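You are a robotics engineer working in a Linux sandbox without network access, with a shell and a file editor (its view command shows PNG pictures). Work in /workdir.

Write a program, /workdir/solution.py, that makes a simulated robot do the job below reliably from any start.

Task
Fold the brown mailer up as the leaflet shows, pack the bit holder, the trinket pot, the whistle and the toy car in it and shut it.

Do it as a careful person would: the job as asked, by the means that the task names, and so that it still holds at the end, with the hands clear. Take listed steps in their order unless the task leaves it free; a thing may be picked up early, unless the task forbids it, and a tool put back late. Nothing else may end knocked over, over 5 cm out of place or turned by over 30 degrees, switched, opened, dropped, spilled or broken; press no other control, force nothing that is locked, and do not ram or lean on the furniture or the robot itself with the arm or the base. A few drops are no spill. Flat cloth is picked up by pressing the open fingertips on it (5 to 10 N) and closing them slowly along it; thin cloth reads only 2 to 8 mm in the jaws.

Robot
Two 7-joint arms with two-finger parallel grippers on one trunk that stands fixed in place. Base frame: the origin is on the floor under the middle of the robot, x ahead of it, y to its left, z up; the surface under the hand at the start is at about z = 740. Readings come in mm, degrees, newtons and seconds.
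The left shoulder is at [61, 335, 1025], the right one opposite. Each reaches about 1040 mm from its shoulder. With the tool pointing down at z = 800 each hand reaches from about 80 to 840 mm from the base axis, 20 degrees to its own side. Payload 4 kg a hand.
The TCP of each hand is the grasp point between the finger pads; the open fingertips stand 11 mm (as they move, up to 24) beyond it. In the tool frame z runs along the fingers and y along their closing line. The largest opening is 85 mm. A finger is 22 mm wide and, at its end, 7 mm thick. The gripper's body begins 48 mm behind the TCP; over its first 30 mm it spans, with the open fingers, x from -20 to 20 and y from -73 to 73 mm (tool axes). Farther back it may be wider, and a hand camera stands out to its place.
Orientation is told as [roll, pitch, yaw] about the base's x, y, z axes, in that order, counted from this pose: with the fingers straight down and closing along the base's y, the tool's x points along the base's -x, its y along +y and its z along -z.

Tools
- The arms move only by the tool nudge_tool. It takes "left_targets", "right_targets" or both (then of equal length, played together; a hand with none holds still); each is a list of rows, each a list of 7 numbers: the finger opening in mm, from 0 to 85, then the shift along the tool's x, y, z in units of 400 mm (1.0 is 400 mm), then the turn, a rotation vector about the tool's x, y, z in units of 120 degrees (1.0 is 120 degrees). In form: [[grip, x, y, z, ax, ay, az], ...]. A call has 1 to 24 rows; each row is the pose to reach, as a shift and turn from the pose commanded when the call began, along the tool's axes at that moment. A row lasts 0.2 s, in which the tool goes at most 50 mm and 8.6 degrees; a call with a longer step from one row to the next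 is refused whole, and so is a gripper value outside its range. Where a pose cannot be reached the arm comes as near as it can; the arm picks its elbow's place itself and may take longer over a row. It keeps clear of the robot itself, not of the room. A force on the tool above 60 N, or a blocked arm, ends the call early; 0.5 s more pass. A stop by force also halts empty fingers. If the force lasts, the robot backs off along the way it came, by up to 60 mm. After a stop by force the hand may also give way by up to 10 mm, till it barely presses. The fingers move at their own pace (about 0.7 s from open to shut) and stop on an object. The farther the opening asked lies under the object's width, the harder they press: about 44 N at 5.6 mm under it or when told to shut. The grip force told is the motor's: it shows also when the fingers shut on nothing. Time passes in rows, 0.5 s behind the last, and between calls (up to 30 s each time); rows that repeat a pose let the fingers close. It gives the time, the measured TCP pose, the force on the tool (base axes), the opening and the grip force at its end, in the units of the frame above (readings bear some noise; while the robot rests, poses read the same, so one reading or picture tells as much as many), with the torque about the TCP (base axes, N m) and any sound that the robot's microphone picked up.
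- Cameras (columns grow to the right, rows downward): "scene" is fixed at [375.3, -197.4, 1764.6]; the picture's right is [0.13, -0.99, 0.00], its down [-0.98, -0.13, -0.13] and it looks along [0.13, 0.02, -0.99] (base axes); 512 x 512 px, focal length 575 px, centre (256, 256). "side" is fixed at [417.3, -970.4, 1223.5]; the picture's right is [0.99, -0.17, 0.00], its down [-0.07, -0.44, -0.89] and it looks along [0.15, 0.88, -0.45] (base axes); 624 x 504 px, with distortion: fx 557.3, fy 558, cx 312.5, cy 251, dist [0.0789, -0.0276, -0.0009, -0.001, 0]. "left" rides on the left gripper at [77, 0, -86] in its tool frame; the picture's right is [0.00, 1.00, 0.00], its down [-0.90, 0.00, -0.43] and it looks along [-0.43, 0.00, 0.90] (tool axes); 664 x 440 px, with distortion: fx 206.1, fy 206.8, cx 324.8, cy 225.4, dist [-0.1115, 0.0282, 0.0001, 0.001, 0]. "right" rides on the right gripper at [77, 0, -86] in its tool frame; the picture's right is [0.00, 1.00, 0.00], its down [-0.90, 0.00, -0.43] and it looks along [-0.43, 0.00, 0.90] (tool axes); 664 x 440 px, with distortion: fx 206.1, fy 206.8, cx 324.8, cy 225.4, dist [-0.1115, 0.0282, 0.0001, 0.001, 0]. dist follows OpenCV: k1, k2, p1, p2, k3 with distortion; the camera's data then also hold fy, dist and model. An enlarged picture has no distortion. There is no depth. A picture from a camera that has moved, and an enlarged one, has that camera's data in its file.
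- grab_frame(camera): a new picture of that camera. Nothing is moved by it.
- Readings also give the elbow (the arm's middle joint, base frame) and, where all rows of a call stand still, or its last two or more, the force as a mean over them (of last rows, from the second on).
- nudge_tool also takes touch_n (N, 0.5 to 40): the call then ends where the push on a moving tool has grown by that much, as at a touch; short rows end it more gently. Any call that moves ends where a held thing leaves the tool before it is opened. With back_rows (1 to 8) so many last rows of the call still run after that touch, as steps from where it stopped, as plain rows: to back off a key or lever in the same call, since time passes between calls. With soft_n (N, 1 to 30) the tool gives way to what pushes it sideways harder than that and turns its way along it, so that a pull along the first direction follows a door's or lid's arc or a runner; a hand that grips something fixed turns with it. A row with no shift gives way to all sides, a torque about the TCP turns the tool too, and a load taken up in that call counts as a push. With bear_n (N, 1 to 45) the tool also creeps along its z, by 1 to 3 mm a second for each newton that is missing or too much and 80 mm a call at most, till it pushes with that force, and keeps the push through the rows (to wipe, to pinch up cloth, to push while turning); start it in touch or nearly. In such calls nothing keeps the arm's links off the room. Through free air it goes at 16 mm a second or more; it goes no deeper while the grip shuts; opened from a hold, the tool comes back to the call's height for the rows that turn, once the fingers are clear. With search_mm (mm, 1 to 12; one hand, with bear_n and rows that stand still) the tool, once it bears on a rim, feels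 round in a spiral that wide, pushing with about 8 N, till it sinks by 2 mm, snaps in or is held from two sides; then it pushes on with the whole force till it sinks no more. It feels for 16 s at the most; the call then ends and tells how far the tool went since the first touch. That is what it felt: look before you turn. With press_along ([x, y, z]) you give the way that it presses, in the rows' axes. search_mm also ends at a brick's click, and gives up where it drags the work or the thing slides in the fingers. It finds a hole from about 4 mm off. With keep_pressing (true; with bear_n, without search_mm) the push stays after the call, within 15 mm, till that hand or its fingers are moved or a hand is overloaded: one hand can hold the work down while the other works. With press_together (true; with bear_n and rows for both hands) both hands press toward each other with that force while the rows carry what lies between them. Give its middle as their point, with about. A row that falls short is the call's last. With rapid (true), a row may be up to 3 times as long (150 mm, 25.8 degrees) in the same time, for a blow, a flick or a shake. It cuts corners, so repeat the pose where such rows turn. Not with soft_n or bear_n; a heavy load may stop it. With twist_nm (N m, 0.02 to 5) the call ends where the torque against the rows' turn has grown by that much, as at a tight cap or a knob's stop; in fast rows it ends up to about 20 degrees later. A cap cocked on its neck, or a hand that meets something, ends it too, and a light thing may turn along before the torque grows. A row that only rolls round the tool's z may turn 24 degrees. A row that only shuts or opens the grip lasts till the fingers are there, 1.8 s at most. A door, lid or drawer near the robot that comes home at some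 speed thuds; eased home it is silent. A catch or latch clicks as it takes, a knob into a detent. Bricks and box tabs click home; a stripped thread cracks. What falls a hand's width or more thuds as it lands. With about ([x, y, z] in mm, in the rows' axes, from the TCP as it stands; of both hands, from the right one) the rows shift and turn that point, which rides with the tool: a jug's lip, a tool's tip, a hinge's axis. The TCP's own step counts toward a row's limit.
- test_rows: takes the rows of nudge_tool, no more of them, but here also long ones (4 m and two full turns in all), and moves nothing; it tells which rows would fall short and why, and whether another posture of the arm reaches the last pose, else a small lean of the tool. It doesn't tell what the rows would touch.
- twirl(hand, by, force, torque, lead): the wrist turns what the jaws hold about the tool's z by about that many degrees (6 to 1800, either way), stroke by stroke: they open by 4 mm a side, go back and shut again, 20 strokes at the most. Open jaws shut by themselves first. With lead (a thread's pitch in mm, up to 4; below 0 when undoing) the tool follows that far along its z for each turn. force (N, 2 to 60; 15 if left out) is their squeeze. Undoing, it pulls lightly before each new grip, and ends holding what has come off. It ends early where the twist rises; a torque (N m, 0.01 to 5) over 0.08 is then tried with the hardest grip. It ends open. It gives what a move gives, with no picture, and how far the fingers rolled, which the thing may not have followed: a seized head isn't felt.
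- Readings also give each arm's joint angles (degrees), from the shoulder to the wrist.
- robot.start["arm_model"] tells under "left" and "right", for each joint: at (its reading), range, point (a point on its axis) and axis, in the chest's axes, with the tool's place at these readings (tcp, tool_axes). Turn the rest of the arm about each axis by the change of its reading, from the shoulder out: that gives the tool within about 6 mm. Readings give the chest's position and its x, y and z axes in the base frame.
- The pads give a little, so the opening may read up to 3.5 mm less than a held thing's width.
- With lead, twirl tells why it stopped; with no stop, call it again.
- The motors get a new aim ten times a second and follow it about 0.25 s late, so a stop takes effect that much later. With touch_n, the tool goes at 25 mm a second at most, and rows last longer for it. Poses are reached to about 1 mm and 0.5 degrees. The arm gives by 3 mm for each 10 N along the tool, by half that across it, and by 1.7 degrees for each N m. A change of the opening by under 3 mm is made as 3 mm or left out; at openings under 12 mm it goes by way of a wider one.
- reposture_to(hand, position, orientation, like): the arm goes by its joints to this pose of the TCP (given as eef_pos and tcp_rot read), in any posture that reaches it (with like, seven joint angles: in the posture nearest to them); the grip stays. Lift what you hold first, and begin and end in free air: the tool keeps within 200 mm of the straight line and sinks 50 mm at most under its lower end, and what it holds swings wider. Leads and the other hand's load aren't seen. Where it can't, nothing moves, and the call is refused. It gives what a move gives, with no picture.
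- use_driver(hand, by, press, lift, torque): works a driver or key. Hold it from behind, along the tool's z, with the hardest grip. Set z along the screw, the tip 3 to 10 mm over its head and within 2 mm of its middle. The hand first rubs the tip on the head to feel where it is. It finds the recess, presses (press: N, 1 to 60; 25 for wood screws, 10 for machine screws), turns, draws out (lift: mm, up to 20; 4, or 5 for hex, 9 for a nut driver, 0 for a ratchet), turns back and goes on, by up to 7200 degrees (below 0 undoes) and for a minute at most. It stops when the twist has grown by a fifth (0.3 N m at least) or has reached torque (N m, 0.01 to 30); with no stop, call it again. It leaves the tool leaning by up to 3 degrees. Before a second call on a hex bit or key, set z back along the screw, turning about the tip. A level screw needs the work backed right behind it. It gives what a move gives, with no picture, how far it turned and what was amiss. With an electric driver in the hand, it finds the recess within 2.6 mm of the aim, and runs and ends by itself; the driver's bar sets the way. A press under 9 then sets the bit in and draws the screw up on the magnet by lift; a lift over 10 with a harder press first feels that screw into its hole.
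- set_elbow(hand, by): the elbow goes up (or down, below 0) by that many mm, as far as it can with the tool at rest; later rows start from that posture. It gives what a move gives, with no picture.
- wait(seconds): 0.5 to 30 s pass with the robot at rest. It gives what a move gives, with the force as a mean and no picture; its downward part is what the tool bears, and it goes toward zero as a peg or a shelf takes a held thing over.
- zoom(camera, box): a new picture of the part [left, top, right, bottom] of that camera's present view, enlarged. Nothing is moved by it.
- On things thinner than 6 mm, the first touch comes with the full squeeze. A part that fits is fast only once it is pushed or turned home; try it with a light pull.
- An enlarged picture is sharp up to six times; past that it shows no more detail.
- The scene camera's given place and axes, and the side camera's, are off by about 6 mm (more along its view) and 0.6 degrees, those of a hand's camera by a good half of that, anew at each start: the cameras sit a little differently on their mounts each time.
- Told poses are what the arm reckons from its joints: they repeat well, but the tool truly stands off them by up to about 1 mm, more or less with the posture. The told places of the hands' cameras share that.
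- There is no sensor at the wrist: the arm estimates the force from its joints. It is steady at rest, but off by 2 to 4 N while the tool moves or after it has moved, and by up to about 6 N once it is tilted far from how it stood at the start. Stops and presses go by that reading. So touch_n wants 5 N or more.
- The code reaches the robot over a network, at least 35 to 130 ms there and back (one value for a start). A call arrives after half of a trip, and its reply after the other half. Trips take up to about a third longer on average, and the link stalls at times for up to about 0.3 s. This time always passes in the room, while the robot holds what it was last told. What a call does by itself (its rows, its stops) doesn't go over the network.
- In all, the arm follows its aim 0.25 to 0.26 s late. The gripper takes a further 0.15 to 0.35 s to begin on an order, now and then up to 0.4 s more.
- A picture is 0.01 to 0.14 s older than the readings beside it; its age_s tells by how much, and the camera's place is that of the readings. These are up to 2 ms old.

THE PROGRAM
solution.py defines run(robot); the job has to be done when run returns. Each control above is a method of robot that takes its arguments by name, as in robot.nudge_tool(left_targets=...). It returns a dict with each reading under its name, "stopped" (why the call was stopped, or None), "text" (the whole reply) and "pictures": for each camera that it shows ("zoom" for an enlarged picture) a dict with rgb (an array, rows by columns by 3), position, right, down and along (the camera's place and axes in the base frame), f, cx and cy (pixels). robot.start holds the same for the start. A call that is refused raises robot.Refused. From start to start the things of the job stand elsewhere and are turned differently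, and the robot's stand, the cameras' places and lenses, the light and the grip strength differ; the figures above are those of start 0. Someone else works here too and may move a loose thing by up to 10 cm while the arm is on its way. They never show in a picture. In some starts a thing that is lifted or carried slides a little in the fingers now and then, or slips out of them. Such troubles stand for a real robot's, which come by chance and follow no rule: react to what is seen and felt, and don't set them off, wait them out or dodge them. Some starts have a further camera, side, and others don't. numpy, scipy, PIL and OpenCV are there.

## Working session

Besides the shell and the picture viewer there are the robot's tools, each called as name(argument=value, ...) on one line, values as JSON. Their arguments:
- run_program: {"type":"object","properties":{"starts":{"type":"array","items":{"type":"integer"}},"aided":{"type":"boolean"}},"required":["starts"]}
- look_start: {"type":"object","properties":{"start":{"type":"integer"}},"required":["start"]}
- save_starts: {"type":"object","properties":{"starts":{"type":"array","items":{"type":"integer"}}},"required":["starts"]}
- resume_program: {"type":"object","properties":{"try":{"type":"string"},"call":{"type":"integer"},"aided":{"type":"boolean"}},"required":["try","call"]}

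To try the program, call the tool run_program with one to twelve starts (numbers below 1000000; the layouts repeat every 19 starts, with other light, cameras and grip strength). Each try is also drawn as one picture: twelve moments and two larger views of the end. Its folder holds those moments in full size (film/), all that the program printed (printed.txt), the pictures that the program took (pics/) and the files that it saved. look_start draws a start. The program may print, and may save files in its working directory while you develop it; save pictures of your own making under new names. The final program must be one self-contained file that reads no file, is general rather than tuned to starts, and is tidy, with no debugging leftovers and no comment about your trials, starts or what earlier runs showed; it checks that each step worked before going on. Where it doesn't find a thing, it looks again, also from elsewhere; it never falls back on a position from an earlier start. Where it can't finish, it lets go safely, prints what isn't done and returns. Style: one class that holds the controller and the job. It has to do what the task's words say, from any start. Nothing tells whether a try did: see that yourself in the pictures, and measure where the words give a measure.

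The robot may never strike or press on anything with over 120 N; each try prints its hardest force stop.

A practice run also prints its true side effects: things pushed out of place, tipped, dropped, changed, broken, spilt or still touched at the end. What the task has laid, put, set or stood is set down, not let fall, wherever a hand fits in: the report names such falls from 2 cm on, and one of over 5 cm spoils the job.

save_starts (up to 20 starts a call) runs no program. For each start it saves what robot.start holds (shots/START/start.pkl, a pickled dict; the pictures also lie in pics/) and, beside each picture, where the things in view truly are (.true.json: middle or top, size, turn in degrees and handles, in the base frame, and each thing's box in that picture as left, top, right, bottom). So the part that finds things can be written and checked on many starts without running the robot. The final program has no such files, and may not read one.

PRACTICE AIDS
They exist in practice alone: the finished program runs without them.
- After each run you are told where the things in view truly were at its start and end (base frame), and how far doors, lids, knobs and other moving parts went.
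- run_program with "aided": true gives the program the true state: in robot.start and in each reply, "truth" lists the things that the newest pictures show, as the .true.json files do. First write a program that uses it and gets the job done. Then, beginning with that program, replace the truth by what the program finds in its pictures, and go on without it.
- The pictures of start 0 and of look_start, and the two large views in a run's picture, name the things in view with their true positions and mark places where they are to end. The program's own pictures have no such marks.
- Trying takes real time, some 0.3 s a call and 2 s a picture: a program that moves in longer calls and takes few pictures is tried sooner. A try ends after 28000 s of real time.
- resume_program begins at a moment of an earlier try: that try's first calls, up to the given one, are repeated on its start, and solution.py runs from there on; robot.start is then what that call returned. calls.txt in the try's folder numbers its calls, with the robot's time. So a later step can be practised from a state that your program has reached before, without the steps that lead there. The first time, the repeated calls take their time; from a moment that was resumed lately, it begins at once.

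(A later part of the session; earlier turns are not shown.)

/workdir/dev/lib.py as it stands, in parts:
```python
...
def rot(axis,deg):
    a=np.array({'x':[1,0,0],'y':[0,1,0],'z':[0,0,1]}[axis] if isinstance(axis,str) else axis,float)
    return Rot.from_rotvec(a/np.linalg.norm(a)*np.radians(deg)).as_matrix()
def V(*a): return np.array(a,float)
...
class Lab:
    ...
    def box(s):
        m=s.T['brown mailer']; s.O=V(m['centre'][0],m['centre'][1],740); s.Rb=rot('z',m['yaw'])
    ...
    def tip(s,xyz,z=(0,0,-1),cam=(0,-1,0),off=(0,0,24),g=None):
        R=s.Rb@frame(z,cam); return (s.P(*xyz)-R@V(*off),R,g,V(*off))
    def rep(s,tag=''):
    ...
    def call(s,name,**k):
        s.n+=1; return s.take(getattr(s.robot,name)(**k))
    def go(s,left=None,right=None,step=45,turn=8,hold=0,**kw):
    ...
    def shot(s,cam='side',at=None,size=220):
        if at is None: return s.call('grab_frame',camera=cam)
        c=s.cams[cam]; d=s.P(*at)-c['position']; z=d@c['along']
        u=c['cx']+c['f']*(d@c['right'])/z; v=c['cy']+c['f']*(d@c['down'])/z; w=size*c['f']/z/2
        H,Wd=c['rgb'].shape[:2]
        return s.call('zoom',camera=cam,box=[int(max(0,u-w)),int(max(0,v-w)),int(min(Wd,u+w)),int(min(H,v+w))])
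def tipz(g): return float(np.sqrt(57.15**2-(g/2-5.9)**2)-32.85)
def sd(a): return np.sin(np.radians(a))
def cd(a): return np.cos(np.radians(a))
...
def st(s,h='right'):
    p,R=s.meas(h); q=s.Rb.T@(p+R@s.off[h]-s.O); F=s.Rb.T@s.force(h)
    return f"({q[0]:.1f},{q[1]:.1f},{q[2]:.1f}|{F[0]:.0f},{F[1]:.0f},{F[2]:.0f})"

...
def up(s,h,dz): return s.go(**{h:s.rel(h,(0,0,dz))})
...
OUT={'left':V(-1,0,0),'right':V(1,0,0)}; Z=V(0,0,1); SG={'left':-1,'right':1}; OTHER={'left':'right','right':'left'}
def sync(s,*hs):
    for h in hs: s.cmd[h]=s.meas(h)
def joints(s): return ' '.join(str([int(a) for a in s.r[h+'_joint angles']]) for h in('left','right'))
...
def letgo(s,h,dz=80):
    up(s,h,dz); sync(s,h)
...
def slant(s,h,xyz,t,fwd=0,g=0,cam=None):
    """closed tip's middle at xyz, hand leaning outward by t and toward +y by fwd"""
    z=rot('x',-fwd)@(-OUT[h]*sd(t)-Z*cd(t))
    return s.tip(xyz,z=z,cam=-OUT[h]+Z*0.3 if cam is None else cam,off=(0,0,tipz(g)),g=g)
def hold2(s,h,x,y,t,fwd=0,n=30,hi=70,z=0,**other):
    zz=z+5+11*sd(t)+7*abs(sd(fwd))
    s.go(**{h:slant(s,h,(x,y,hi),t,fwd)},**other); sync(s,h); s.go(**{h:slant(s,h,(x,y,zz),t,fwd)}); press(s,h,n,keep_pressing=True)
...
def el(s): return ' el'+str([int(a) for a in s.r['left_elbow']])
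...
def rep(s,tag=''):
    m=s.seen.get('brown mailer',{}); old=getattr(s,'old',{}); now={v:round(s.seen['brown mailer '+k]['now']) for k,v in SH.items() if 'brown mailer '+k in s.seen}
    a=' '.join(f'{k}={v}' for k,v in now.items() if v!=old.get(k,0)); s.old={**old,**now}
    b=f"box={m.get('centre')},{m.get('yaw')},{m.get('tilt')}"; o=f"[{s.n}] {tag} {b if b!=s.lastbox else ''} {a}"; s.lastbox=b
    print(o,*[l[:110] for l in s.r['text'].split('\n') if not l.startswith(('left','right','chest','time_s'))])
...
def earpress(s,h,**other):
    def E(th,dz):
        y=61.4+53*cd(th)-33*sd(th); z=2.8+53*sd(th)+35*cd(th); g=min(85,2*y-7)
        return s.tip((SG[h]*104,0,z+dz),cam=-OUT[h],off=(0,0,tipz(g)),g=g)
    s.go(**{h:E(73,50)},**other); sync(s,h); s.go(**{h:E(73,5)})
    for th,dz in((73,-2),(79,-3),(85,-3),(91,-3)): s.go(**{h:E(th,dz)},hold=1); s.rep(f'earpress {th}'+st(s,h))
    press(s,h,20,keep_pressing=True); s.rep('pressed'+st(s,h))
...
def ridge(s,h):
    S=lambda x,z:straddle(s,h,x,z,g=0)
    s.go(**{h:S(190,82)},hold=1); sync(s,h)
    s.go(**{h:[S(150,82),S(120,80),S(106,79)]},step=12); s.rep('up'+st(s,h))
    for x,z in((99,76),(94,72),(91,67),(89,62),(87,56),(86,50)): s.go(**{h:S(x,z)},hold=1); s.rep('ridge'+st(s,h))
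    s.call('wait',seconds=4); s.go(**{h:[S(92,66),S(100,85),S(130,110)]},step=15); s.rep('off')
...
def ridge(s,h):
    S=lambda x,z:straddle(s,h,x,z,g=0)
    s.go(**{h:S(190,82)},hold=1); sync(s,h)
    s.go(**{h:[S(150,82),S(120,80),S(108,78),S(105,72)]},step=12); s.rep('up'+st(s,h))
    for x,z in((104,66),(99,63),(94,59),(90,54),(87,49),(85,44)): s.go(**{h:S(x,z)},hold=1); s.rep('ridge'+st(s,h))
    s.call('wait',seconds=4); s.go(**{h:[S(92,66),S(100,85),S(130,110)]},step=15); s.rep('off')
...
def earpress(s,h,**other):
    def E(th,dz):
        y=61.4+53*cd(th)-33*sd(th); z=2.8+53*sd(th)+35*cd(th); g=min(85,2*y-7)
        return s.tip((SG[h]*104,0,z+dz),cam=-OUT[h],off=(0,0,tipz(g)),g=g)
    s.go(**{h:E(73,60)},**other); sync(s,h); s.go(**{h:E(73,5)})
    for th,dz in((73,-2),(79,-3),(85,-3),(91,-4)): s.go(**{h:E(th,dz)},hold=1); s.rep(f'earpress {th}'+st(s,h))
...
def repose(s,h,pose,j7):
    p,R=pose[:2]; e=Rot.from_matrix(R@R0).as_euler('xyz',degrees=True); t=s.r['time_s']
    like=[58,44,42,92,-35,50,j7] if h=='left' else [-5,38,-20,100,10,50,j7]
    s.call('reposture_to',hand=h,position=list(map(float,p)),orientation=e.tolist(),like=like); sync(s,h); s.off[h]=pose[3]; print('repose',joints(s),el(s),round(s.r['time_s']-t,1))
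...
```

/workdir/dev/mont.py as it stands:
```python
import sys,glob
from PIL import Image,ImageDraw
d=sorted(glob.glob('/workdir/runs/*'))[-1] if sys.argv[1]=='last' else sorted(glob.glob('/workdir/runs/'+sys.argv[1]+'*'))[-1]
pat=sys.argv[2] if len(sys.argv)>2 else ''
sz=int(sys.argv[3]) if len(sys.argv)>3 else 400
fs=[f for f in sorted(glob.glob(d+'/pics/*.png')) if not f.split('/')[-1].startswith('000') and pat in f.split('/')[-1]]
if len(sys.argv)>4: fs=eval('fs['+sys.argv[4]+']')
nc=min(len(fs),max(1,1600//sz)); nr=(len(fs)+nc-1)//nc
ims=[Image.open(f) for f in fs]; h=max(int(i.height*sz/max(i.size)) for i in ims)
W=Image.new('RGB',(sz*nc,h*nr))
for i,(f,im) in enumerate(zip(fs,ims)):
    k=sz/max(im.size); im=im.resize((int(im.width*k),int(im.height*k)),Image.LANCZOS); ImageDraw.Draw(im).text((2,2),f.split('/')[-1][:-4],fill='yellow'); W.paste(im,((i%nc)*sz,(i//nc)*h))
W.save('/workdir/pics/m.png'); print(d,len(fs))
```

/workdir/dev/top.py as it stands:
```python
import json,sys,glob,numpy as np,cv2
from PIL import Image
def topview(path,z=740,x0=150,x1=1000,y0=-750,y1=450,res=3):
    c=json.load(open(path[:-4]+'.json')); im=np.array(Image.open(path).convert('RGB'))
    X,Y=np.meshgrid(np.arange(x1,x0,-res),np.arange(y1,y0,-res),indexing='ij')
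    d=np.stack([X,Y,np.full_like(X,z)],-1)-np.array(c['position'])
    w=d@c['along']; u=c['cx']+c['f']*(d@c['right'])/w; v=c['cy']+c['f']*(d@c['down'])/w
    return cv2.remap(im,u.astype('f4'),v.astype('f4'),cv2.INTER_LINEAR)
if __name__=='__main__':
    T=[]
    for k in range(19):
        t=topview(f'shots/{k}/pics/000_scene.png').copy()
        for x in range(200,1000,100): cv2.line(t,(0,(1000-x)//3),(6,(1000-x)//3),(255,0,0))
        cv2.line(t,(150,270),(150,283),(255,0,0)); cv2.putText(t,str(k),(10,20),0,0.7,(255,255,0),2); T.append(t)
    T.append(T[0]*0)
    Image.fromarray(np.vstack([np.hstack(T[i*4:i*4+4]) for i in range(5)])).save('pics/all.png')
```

View /workdir/start0/pics/000_scene.png

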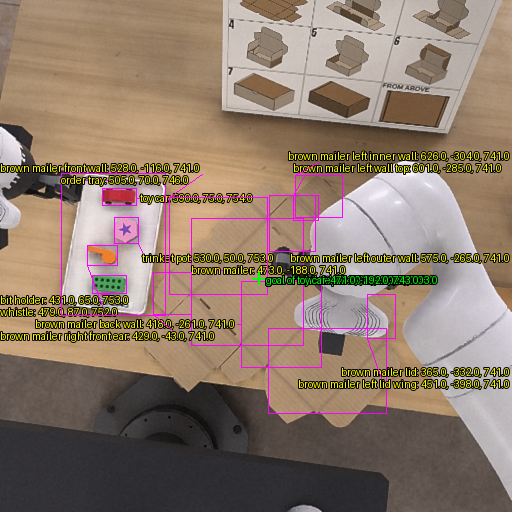

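```bash
cd /workdir; python3 dev/top.py; ls runs/002_start5/pics runs/003_start6/pics | head -30; cat runs/054_start11/printed.txt | cut -c1-260
```

```text
runs/002_start5/pics:
000_left.json
000_left.png
000_right.json
000_right.png
000_scene.json
000_scene.png
000_side.json
000_side.png
002_zoom.json
002_zoom.png
003_zoom.json
003_zoom.png
004_zoom.json
004_zoom.png
005_zoom.json
005_zoom.png
006_zoom.json
006_zoom.png
007_zoom.json
007_zoom.png
008_side.json
008_side.png

runs/003_start6/pics:
000_left.json
000_left.png
000_right.json
000_right.png
000_scene.json
repose [58, 41, 44, 81, -29, 69, -18] [-23, 42, -36, 95, -1, 49, 93]  el[211, 93, 1338] 9.3
[57, 42, 43, 90, -31, 60, -12] [-17, 50, -29, 98, 5, 36, 90]  el[219, 91, 1333]
[9] edge(-216.9,0.5,-0.1|-12,-1,3) lifted(-174.7,0.2,55.4|-5,-2,6) box=[522.0, -170.0, 741.0],-83.0,0 B=72 F=74 LBe=71 RBe=74 LFe=76 RFe=75 Lt=10 Li=66
[10] free  Lt=1 Li=30
[11] under(-186.8,-4.1,47.3|-2,-1,-1)  Lo=12 Lt=8 Li=50
[12] raised(-56.7,-4.3,76.0|-5,-1,2)  B=68 F=72 LBe=102 LFe=105 Lo=95 Lt=13 Li=60
[14] open  Lo=51 Lt=2 Li=31
repose [51, 42, 24, 74, -38, 57, 68] [-20, 34, -25, 88, 15, 60, 88]  el[245, 109, 1332] 5.1
[48, 54, 18, 81, -47, 40, 79] [-8, 35, 0, 92, 0, 52, 15]  el[292, 79, 1270]
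[24] edge(217.6,0.4,0.5|11,1,1) lifted(173.3,0.0,52.9|1,2,3) box=[523.0, -171.0, 741.0],-83.0,0 LBe=71 LFe=76 Rt=11 Ri=69
[25] free  Rt=1 Ri=32
[26] under(189.3,-0.7,51.4|3,3,7)  Rt=6 Ri=62
[27] raised(55.0,-4.3,75.8|-1,0,4)  Ro=13
[29] open  Rt=-1 Ri=38
repose [26, 31, 12, 104, -52, 44, 104] [-28, 37, -15, 80, -14, 73, 27]  el[260, 234, 1381] 2.5
[36] earpress 73(104.4,-0.1,62.0|0,-0,2) box=[522.0, -170.0, 741.0],-83.0,0 Rw=1
[37] earpress 79(104.3,0.5,59.9|1,0,3)  B=72 F=74
[38] earpress 85(104.6,-0.0,57.5|1,1,3)  B=78 F=80
[39] earpress 91(104.4,-0.0,54.2|1,2,6)  B=85 F=86
[42] ridge(-90.2,-3.3,61.4|-6,-4,18) box=[523.0, -172.0, 741.0],-83.0,0 LBe=90 RBe=75 LFe=90 RFe=76 Lo=90 Lt=80 Li=32
[56, 47, 27, 82, -31, 47, 63] [-9, 41, -25, 97, 23, 45, 69]  el[236, 73, 1307]
[44] off  LFe=84 Lo=50 Lt=44 Li=31
[46] over 76.5 0.1(-91.8,-3.7,49.5|-2,1,1)  LFe=90 Lo=90 Lt=67 Li=45
[72, 58, 53, 78, -45, 57, -22] [-9, 41, -25, 97, 23, 45, 69]  el[174, -14, 1237]
[47] low 32.3 0.9(-85.7,-4.2,12.1|1,-0,2)  LBe=89 LFe=89 Lo=89 Lt=95 Li=63
[48] pinch 11.2 5.7(-95.0,-4.1,11.9|2,0,1) box=[523.0, -169.0, 741.0],-83.0,0 LBe=90 RBe=72 LFe=90 RFe=72 Lo=90 Lt=70 Li=109
[50] rolled box=[523.0, -169.0, 742.0],-83.0,0 RBe=71 Li=108
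[56] lock(-92.2,-3.7,62.4|-8,-6,26) box=[523.0, -170.0, 741.0],-84.0,0 B=83 F=83 LBe=91 LFe=91 Lt=69 Li=109
[59] ridge(92.3,-4.2,47.1|-0,2,1)  Li=108
[56, 47, 27, 82, -31, 47, 64] [-13, 39, -23, 104, 11, 34, 81]  el[237, 74, 1308]
[61] off  
[63] over 76.5 0.0(91.1,-5.0,48.5|1,1,1)  
[56, 47, 27, 82, -31, 47, 64] [13, 35, 7, 110, -9, 24, 6]  el[237, 74, 1308]
[64] low 32.3 0.1(86.1,-4.5,11.5|-0,0,2)  RFe=84
[65] pinch 9.6 0.1(95.4,-4.8,9.2|-1,3,3)  RFe=87
[67] rolled  RFe=75
[70] lock(93.3,-3.8,29.1|0,2,1)  Lt=70
[72] free box=[523.0, -171.0, 741.0],-84.0,0 LBe=90 LFe=90 Li=107
```

View /workdir/pics/all.png

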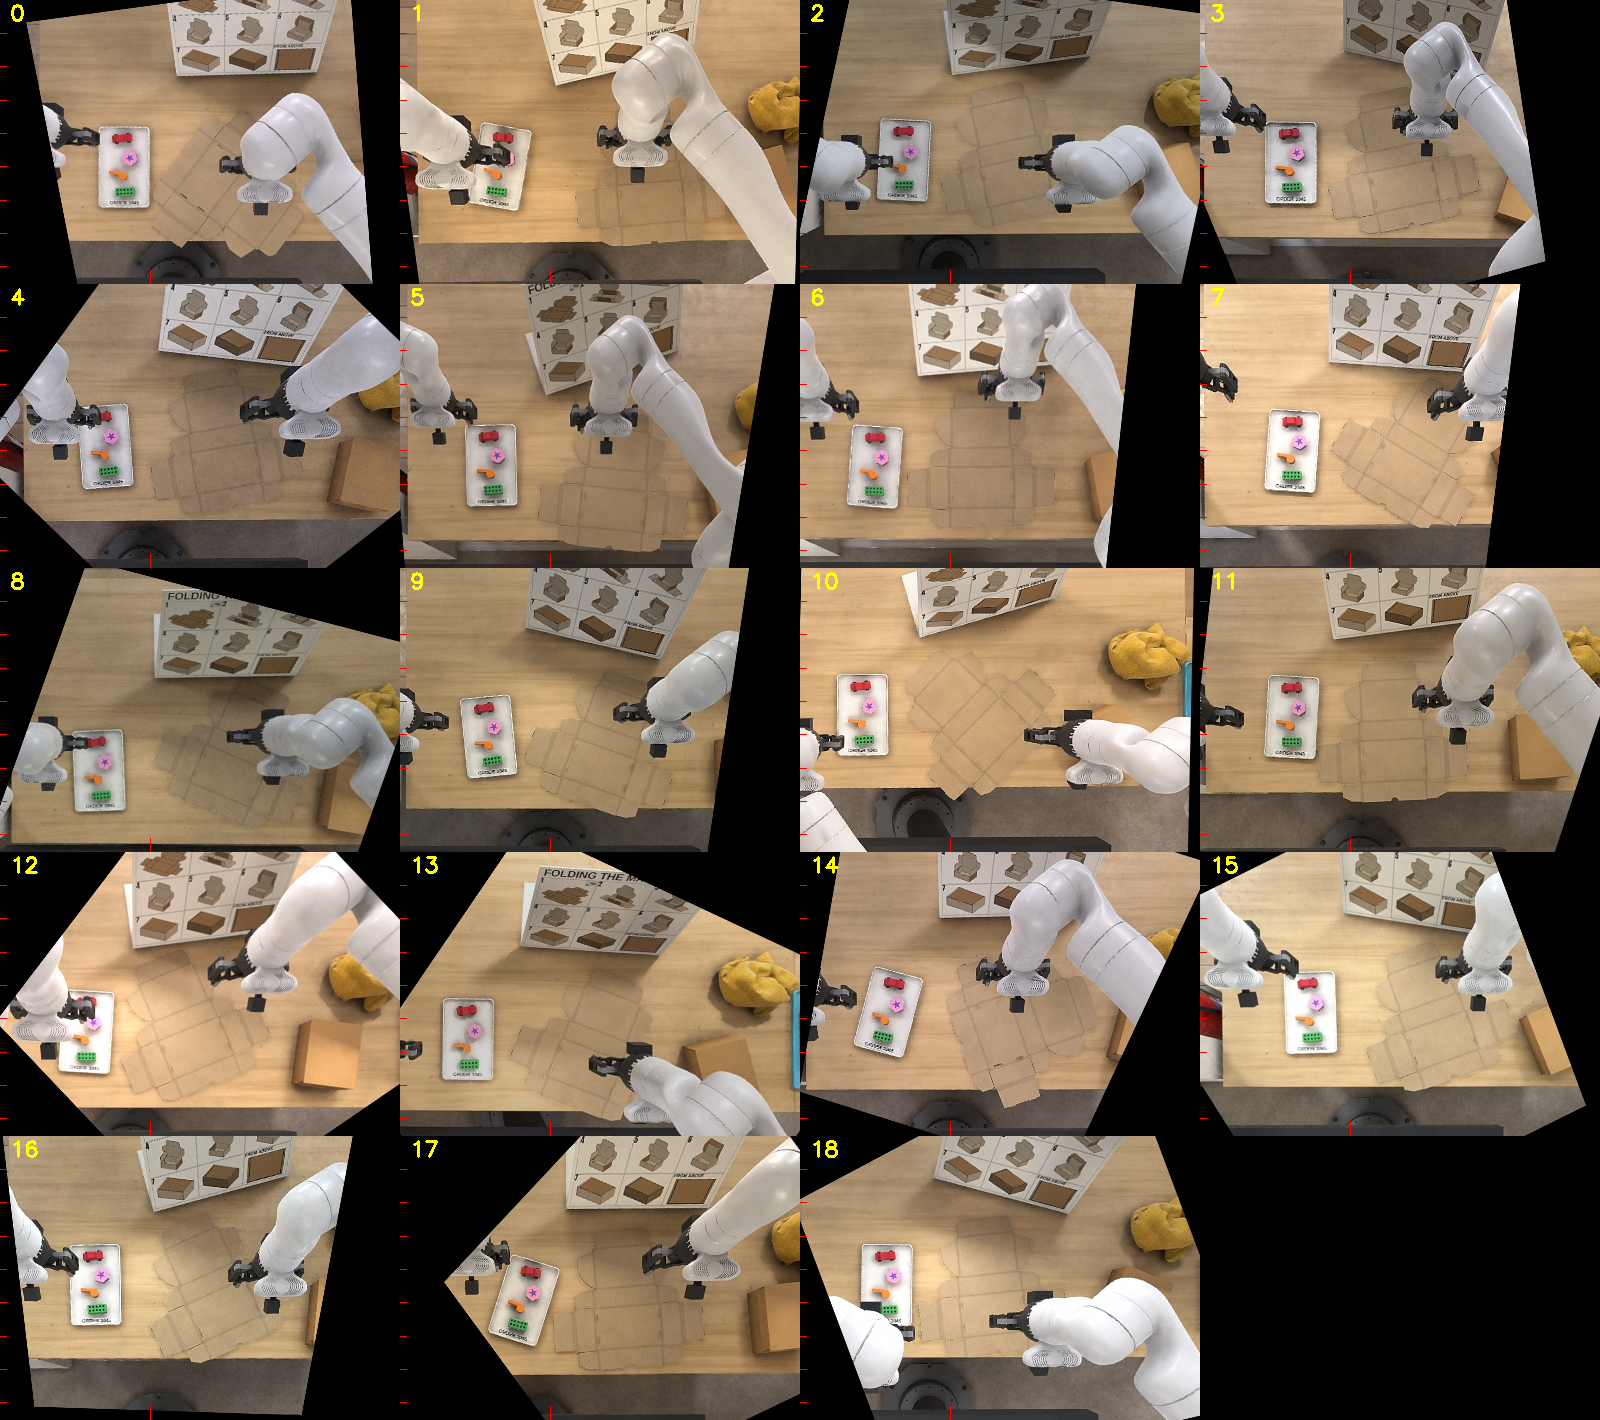

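```bash
cd /workdir; python3 dev/mont.py 002_start5 zoom 520
```

```text
/workdir/runs/002_start5 6
```

View /workdir/pics/m.png

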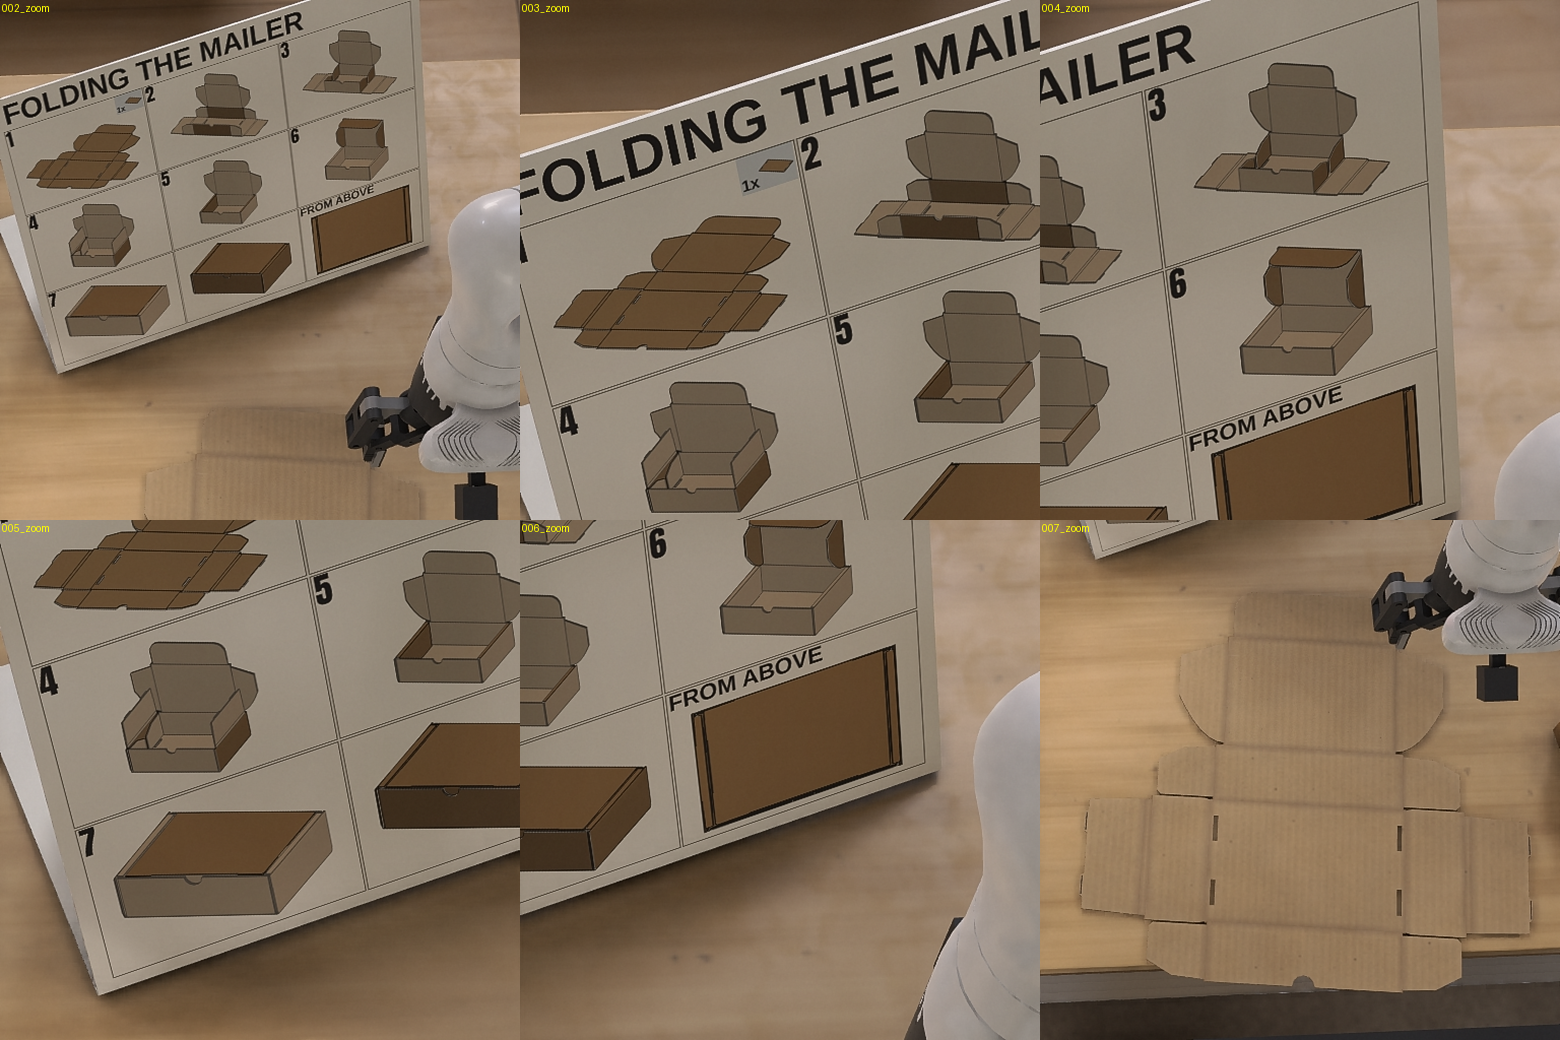

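```bash
cd /workdir; cat runs/051_start11/printed.txt | cut -c1-200 | tail -20; echo; cat runs/052_start11/printed.txt | cut -c1-200; ls runs/052_start11 runs/054_start11; sed -n '118,130p' runs/054_start11/calls.txt | cut -c1-200; cat dev/e12.py
```

```text
[2] low 31.7 0.7(-86.0,-3.5,9.4|-1,1,2) box=[522.0, -170.0, 741.0],-83.0,0 F=86 RBe=73 LFe=89 RFe=74 Rw=1 Lo=89 Lt=96 Li=62
[3] pinch 25.9 5.0(-87.6,-3.9,9.8|2,0,-0) box=[522.0, -169.0, 742.0],-83.0,0 RBe=72 Lt=93 Li=69
[4] pinch 20.5 4.6(-91.2,-3.4,9.8|0,0,-0)  RBe=71 RFe=73 Lt=80 Li=88
[5] pinch 16.6 10.1(-93.3,-3.5,10.4|1,0,0) box=[522.0, -168.0, 742.0],-83.0,0 LFe=90 RFe=72 Lt=74 Li=98
[6] pinch 9.6 7.7(-96.3,-3.3,10.5|-1,-0,-0) box=[522.0, -169.0, 741.0],-83.0,0 F=87 RBe=70 Lo=90 Lt=71 Li=109
[7] shut 9.6 7.4(-96.2,-3.4,10.7|-3,-0,2)  Lt=72 Li=108
[9] open box=[522.0, -169.0, 742.0],-83.0,0 LBe=90 Lt=74 Li=105
[10] side done box=[522.0, -169.0, 741.0],-83.0,0 Lt=75 Li=104
[11] free  lid=-14

[3] ridge(-94.1,-3.8,63.8|-1,-1,-0) box=[522.0, -169.0, 741.0],-83.0,0 F=84 LBe=90 RBe=70 LFe=90 RFe=72 Rw=1 Lo=90 Lt=75 Li=104
[4] ridge(-93.7,-3.8,62.3|-2,-1,3)  Lt=76 Li=103
[5] ridge(-93.6,-3.8,61.9|-2,-2,7)  Lt=79 Li=100
[6] ridge(-92.6,-3.8,61.7|-3,-3,11)  F=87 Lt=80 Li=99 heard: click, click
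[7] ridge(-92.4,-3.7,61.5|-5,-4,16)  F=88
[8] ridge(-92.3,-3.7,61.5|-6,-5,20)  Lt=82 Li=98
['stopped', 'text', 'time_s', 'left_eef_pos', 'left_tcp_rot', 'left_contact_force', 'left_ft_torque', 'left_width', 'left_gripper_force', 'left_joint angles', 'left_elbow', 'right_eef_pos', 'right_tcp
[9] off  lid=-14
[10] scene  
[11] left  
runs/052_start11:
calls.txt
film
film.png
pics
printed.txt
solution.py

runs/054_start11:
calls.txt
film
film.png
pics
printed.txt
solution.py
118 276.2 s nudge_tool
119 280.0 s nudge_tool
120 284.9 s nudge_tool
121 286.5 s nudge_tool
122 288.2 s nudge_tool
123 289.8 s nudge_tool
124 291.5 s nudge_tool
125 291.7 s grab_frame
126 294.9 s nudge_tool
127 295.7 s nudge_tool
128 297.6 s nudge_tool
129 299.5 s nudge_tool
130 302.4 s nudge_tool
def run(robot):
    s=Lab(robot); s.O=V(522,-169,740); s.Rb=rot('z',-83); s.show=''; h='left'; s.off[h]=V(0,0,24); s.cams=s.call('grab_frame',camera='side')['pictures']
    S=lambda x,z,t=8:slant(s,h,(SG[h]*x,-4,z),t,-5)
    s.go(left=S(94,85),hold=2)
    for z in(64,61,58,55,52,49): s.go(left=S(94,z),hold=1); s.rep('ridge'+st(s,h))
    print(list(s.r.keys())); up(s,h,80); s.rep('off'); s.shot('scene'); s.rep('scene'); s.shot('left'); s.rep('left'); s.shot('side',(0,0,60),360)
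```

```bash
cd /workdir; python3 -c "
import json
t=json.load(open('shots/11/pics/000_scene.true.json'))
print(t.keys())
for x in t['things']: print(json.dumps(x)[:420])
"
```

```text
dict_keys(['time_s', 'things'])
{"name": "brown mailer", "centre": [428.0, -128.0, 741.0], "size": [196.0, 123.0, 3.0], "yaw": -88.0, "tilt": 0, "foot_top_z": [740.0, 743.0], "box": [218, 248, 317, 325]}
{"name": "bit holder", "centre": [482.0, 169.0, 753.0], "size": [56.0, 26.0, 18.0], "yaw": -90.0, "tilt": 0, "foot_top_z": [744.0, 762.0], "box": [116, 281, 144, 298]}
{"name": "brown mailer inside", "top": [432.0, -128.0, 743.0], "size": [152.0, 96.0], "yaw": -88.0}
{"name": "trinket pot", "centre": [580.0, 148.0, 753.0], "size": [46.0, 40.0, 18.0], "yaw": -83.0, "tilt": 0, "foot_top_z": [744.0, 762.0], "box": [121, 235, 142, 255]}
{"name": "whistle", "centre": [531.0, 188.0, 752.0], "size": [53.0, 24.0, 17.0], "yaw": -98.0, "tilt": 0, "foot_top_z": [744.0, 761.0], "box": [105, 264, 131, 276]}
{"name": "toy car", "centre": [641.0, 170.0, 754.0], "size": [60.0, 29.0, 20.0], "yaw": -87.0, "tilt": 0, "foot_top_z": [744.0, 764.0], "box": [104, 213, 132, 231]}
{"name": "order tray", "centre": [556.0, 170.0, 746.0], "size": [150.0, 240.0, 12.0], "yaw": -93.0, "tilt": 0, "foot_top_z": [740.0, 752.0], "box": [87, 203, 164, 316]}
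{"name": "brown mailer right back ear", "centre": [522.0, -246.0, 741.0], "handles": [[519.0, -268.0, 741.0]], "moves": "turns", "axis": [-1.0, -0.04, 0.0], "pivot": [523.0, -219.0, 741.0], "now": 0.0, "shut_open": [90.0, 0.0], "box": [294, 223, 324, 247]}
{"name": "brown mailer right outer wall", "centre": [433.0, -255.0, 741.0], "moves": "turns", "axis": [-1.0, -0.04, 0.0], "pivot": [432.0, -226.0, 741.0], "now": 0.0, "shut_open": [90.0, 0.0], "box": [302, 241, 343, 301]}
{"name": "brown mailer right wall top", "centre": [435.0, -287.0, 741.0], "moves": "turns", "axis": [-1.0, -0.04, 0.0], "pivot": [435.0, -284.0, 741.0], "now": 0.0, "shut_open": [90.0, 0.0], "box": [327, 242, 345, 293]}
{"name": "brown mailer back wall", "centre": [518.0, -124.0, 741.0], "moves": "turns", "axis": [0.04, -1.0, 0.0], "pivot": [489.0, -125.0, 741.0], "now": -0.0, "shut_open": [90.0, 0.0], "box": [212, 225, 301, 270]}
{"name": "brown mailer right inner wall", "centre": [436.0, -319.0, 741.0], "handles": [[437.0, -340.0, 741.0]], "moves": "turns", "axis": [-1.0, -0.04, 0.0], "pivot": [435.0, -291.0, 741.0], "now": 0.0, "shut_open": [90.0, 0.0], "box": [330, 239, 369, 292]}
{"name": "brown mailer right lid wing", "centre": [613.0, -228.0, 741.0], "handles": [[627.0, -247.0, 741.0]], "moves": "turns", "axis": [-1.0, -0.04, 0.0], "pivot": [609.0, -207.0, 741.0], "now": 0.0, "shut_open": [90.0, 0.0], "box": [277, 180, 302, 224]}
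{"name": "brown mailer left inner wall", "centre": [419.0, 64.0, 741.0], "handles": [[419.0, 84.0, 741.0]], "moves": "turns", "axis": [1.0, 0.04, 0.0], "pivot": [421.0, 35.0, 741.0], "now": 0.0, "shut_open": [90.0, 0.0], "box": [165, 279, 202, 336]}
{"name": "brown mailer lid", "centre": [607.0, -120.0, 741.0], "moves": "turns", "axis": [0.04, -1.0, 0.0], "pivot": [547.0, -123.0, 741.0], "now": -0.0, "shut_open": [90.0, 0.0], "box": [203, 177, 290, 245]}
{"name": "brown mailer right front ear", "centre": [344.0, -254.0, 741.0], "handles": [[349.0, -276.0, 741.0]], "moves": "turns", "axis": [-1.0, -0.04, 0.0], "pivot": [341.0, -227.0, 741.0], "now": 0.0, "shut_open": [90.0, 0.0], "box": [317, 297, 346, 326]}
```

```bash
cd /workdir; cat >> dev/lib.py <<'E'
def setbox(s,x,y,yaw): s.O=V(x,y,740); s.Rb=rot('z',yaw)
def pinch(s,h,gs=(9,5),z=10.5,fw=10):
    def S(x,z,g): return s.tip((SG[h]*(x+g/2),-4,z),z=V(0,sd(fw),-cd(fw)),cam=BACK,off=(0,0,tipz(g)),g=g)
    w=lambda:f' {s.r[h+"_width"]} {s.r[h+"_gripper_force"]}'+st(s,h)
    s.go(**{h:[S(x,z,100-x) for x in(73,76,79,82,85,88)]},step=1,hold=2); s.rep('pinch'+w())
    for g in gs: s.go(**{h:S(95-g/2,z,g)},hold=4); s.rep(f'g{g}'+w())
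    for dz in(2,4,6): s.go(**{h:S(95-g/2,z-dz,g)},hold=1); s.rep(f'down'+w())
    s.go(**{h:(*s.cmd[h],40)},hold=2); up(s,h,75); s.rep('rolled')
def lock(s,h):
    S=lambda z:slant(s,h,(SG[h]*94,-4,z),8,-5)
    s.go(**{h:S(85)},hold=1); sync(s,h)
    for z in(62,57,52,48): s.go(**{h:S(z)},hold=1); s.rep('lock'+st(s,h))
    up(s,h,60); s.rep('off')
E
cat > dev/e12.py <<'E'
def run(robot):
    s=Lab(robot); setbox(s,523,-171,-83); s.show=''; h='left'; s.cams=s.call('grab_frame',camera='side')['pictures']
    pinch(s,h); lock(s,h)
E
cat dev/lib.py dev/e12.py > solution.py; tail -12 runs/051_start11/solution.py
```

```text
    s.go(**{h:S(90,21,9)},hold=2); s.rep('shut'+w())
    s.go(**{h:S(90,15,9)},hold=2); s.rep('down'+w()); s.shot('side',(-90,0,60),260)
    s.go(**{h:(*s.cmd[h],50)},hold=2); s.rep('open'); up(s,h,90); s.rep('side done')
def run(robot):
    s=Lab(robot); s.O=V(522,-170,740); s.Rb=rot('z',-83); s.show=''; h='left'; s.off[h]=V(0,0,24); s.cams=s.call('grab_frame',camera='side')['pictures']; fw=10
    def S(x,z,g): return s.tip((SG[h]*(x+g/2),-4,z),z=V(0,sd(fw),-cd(fw)),cam=BACK,off=(0,0,tipz(g)),g=g)
    w=lambda:f' {s.r[h+"_width"]} {s.r[h+"_gripper_force"]}'+st(s,h)
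    s.go(left=[S(74,20,28),S(71,12,31),S(70,10,31)],step=4,hold=1); s.rep('low'+w())
    for x in(76,82,87,91): s.go(left=S(x,10.5,100-x),step=2,hold=1); s.rep('pinch'+w())
    s.go(left=S(95,10.5,0),hold=2); s.rep('shut'+w()); s.shot('side',(-90,0,60),260)
    s.go(**{h:(*s.cmd[h],50)},hold=2); s.rep('open'); up(s,h,90); s.rep('side done')
    letgo(s,'right'); s.rep('free'); s.shot('side',(-90,0,60),260)
```

resume_program(try="054_start11", call=119, aided=true)

```text
start 11: the program ran to its end; ended at 304 s after 15 calls; force stops 0; side effects: order box right front ear is still touched; order box right back ear is still touched; picture: runs/055_start11/film.png
truly, at the start (base frame, mm): brown mailer middle [428.0, -128.0, 741.0], turned -88.0 degrees; bit holder middle [482.0, 169.0, 753.0], turned -90.0 degrees; brown mailer inside top [432.0, -128.0, 743.0], turned -88.0 degrees; trinket pot middle [580.0, 148.0, 753.0], turned -83.0 degrees; whistle middle [531.0, 188.0, 752.0], turned -98.0 degrees; toy car middle [641.0, 170.0, 754.0], turned -87.0 degrees; order tray middle [556.0, 170.0, 746.0], turned -93.0 degrees; brown mailer right back ear middle [522.0, -246.0, 741.0], turned to 0.0 degrees (shut 90.0, open 0.0); brown mailer right outer wall middle [433.0, -255.0, 741.0], turned to 0.0 degrees (shut 90.0, open 0.0); brown mailer right wall top middle [435.0, -287.0, 741.0], turned to 0.0 degrees (shut 90.0, open 0.0); brown mailer back wall middle [518.0, -124.0, 741.0], turned to -0.0 degrees (shut 90.0, open 0.0); brown mailer right inner wall middle [436.0, -319.0, 741.0], turned to 0.0 degrees (shut 90.0, open 0.0); brown mailer right lid wing middle [613.0, -228.0, 741.0], turned to 0.0 degrees (shut 90.0, open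 0.0); brown mailer left inner wall middle [419.0, 64.0, 741.0], turned to 0.0 degrees (shut 90.0, open 0.0); brown mailer lid middle [607.0, -120.0, 741.0], turned to -0.0 degrees (shut 90.0, open 0.0); brown mailer right front ear middle [344.0, -254.0, 741.0], turned to 0.0 degrees (shut 90.0, open 0.0)
truly, at the end (base frame, mm): brown mailer middle [523.0, -170.0, 741.0], turned -84.0 degrees; bit holder middle [482.0, 169.0, 753.0], turned -90.0 degrees; brown mailer inside top [527.0, -169.0, 743.0], turned -84.0 degrees; trinket pot middle [580.0, 148.0, 753.0], turned -83.0 degrees; whistle middle [531.0, 188.0, 752.0], turned -98.0 degrees; toy car middle [641.0, 170.0, 754.0], turned -87.0 degrees; brown mailer right front ear middle [498.0, -277.0, 770.0], turned to 72.5 degrees (shut 90.0, open 0.0); brown mailer right back ear middle [571.0, -269.0, 770.0], turned to 71.5 degrees (shut 90.0, open 0.0); brown mailer right outer wall middle [537.0, -296.0, 748.0], turned to 12.9 degrees (shut 90.0, open 0.0); brown mailer left wall top middle [512.0, -75.0, 800.0], turned to 82.0 degrees (shut 90.0, open 0.0); brown mailer right wall top middle [541.0, -327.0, 755.0], turned to -0.8 degrees (shut 90.0, open 0.0); brown mailer right inner wall middle [543.0, -348.0, 778.0], turned to 38.4 degrees (shut 90.0, open 0.0); brown mailer left lid wing middle [592.0, -53.0, 858.0], turned to 0.3 degrees (shut 90.0, open 0.0); brown mailer right lid wing middle [616.0, -268.0, 858.0], turned to 1.1 degrees (shut 90.0, open 0.0); brown mailer left inner wall middle [513.0, -79.0, 772.0], turned to 97.2 degrees (shut 90.0, open 0.0); brown mailer left outer wall middle [512.0, -72.0, 771.0], turned to 89.5 degrees (shut 90.0, open 0.0)
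truly, parts that move: brown mailer right back ear turns from 90 (shut) to 0 (open) degrees: 0 at the start, 0 to 74.9 on the way, 71.5 at the end; brown mailer right outer wall turns from 90 (shut) to 0 (open) degrees: 0 at the start, 0 to 12.9 on the way, 12.9 at the end; brown mailer right wall top turns from 90 (shut) to 0 (open) degrees: 0 at the start, -0.8 to 11.3 on the way, -0.8 at the end; brown mailer back wall turns from 90 (shut) to 0 (open) degrees: -0 at the start, -0 to 85 on the way, 85 at the end; brown mailer right inner wall turns from 90 (shut) to 0 (open) degrees: 0 at the start, 0 to 68.7 on the way, 38.4 at the end; brown mailer right lid wing turns from 90 (shut) to 0 (open) degrees: 0 at the start, 0 to 1.1 on the way, 1.1 at the end; brown mailer left inner wall turns from 90 (shut) to 0 (open) degrees: 0 at the start, 0 to 109.7 on the way, 97.2 at the end; brown mailer lid turns from 90 (shut) to 0 (open) degrees: -0 at the start, -14.2 to -0 on the way, -14.2 at the end
[2] pinch 14.7 7.1(-93.2,-3.5,11.2|3,-2,2) box=[523.0, -170.0, 741.0],-84.0,0 LBe=90 RBe=73 LFe=90 RFe=74 Lo=89 Lt=72 Li=102 Ro=13 Rt=-1 Ri=38
[3] g9 11.2 5.9(-95.1,-3.8,11.1|2,-1,2)  RFe=73 Lo=90 Lt=70 Li=108
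[4] g5 9.6 10.5(-96.0,-3.7,11.4|1,-1,2)  RBe=72 Li=110
[5] down 9.6 10.3(-96.0,-3.7,11.4|0,-1,5)  
[6] down 9.6 10.9(-96.0,-3.7,11.3|-1,-2,9)  Lt=71 Li=109
[7] down 9.6 10.7(-96.0,-3.7,10.9|-2,-3,11)  Lt=74 Li=106
[9] rolled  Lt=75 Li=104
[11] lock(-93.4,-3.8,62.5|0,-1,2)  Lt=79 Li=100
[12] lock(-93.3,-4.0,61.8|-0,-3,7)  Lt=80 Li=99 heard: click, click
[13] lock(-92.8,-4.0,61.6|-2,-5,15)  Lt=81
[14] lock(-92.7,-4.0,61.4|-4,-7,21)  Lt=82 Li=97
[15] off  RFe=72 Rw=1
```

```bash
cd /workdir; cat >> dev/lib.py <<'E'
def edge(s,h,x,z,t,y=0,fw=0):
    return s.tip((SG[h]*x,y,z),z=rot('x',-fw)@(-OUT[h]*sd(t)-Z*cd(t)),cam=-OUT[h],off=(11,0,tipz(0)),g=0)
def raise_side(s,h):
    o=OTHER[h]; T=lambda x,z,t=-2:edge(s,h,x,z,t)
    hold2(s,o,-SG[h]*40,0,20,n=30,hi=110,**{h:T(225,110)}); print(joints(s),el(s))
    s.go(**{h:T(225,8)}); sync(s,h); s.go(**{h:[T(225,-2.5),T(209.5,-2),T(209.5,-1),T(209.5,0)]},step=5); log='edge'+st(s,h)
    s.go(**{h:[T(156.2+r*cd(a),(r+2)*sd(a)) for a,r in((8,53.5),(16,53.5),(24,53.5),(32,53.5),(40,53.5),(48,53),(56,53),(64,53))]}); s.rep(log+' lifted'+st(s,h))
    s.go(**{h:[T(195,48),T(215,40,10),T(222,18,30)]}); s.rep('free')
    s.go(**{h:[T(x,z,30) for x,z in((195,18),(180,24),(170,36),(155,56))]},step=10); s.rep('under'+st(s,h)); print(joints(s),el(s))
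    s.go(**{h:[T(*a) for a in((135,72,25),(115,81,20),(90,83,15),(70,78,10),(55,72,10))]},step=12); s.rep('raised'+st(s,h)); s.call('wait',seconds=3); print(joints(s),el(s))
    s.go(**{h:[T(x,z,10) for x,z in((90,92),(130,92),(175,95),(195,130))]}); s.rep('open')
def roll(s,h,fw=10):
    def S(x,z,g): return s.tip((SG[h]*(x+g/2),-4,z),z=V(0,sd(fw),-cd(fw)),cam=BACK,off=(0,0,tipz(g)),g=g)
    w=lambda:f' {s.r[h+"_width"]} {s.r[h+"_gripper_force"]}'+st(s,h)
    s.go(**{h:[S(165,80,76),S(150,77,76)]},hold=1)
    s.go(**{h:[S(x,z,76) for x,z in((124,77),(92,76),(70,70),(57,60),(54,49))]},step=12); s.rep('over'+w()); print(joints(s),el(s))
    s.go(**{h:[S(54.5,48,g) for g in(70,64,58,52,48)]+[S(x,z,102-x) for x,z in((57,42),(60,34),(65,23),(70,12))]},step=4,hold=1); s.rep('low'+w())
    pinch(s,h,(5,))
E
cat > dev/e11.py <<'E'
def run(robot):
    s=Lab(robot); s.shot('scene'); s.box(); s.cams=s.call('grab_frame',camera='side')['pictures']; s.show=''
    repose(s,'left',slant(s,'left',(-200,0,150),0),70)
    raise_side(s,'left'); letgo(s,'right',130); s.go(right=slant(s,'right',(200,0,150),0)); s.shot('scene'); s.box()
    raise_side(s,'right'); letgo(s,'left',130); s.go(left=slant(s,'left',(-195,0,130),20)); s.shot('scene'); s.box()
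    earpress(s,'right'); ridge(s,'left'); roll(s,'left'); lock(s,'left'); letgo(s,'right',70); s.go(right=slant(s,'right',(195,0,150),10)); s.shot('right'); s.box()
    hold2(s,'left',-94,-4,8,-5,n=20,hi=100,z=60); ridge(s,'right'); roll(s,'right'); lock(s,'right'); letgo(s,'left'); s.rep('free'); s.shot('side',(0,0,60),360)
E
cat dev/lib.py dev/e11.py > solution.py
```

```text
(no output)
```

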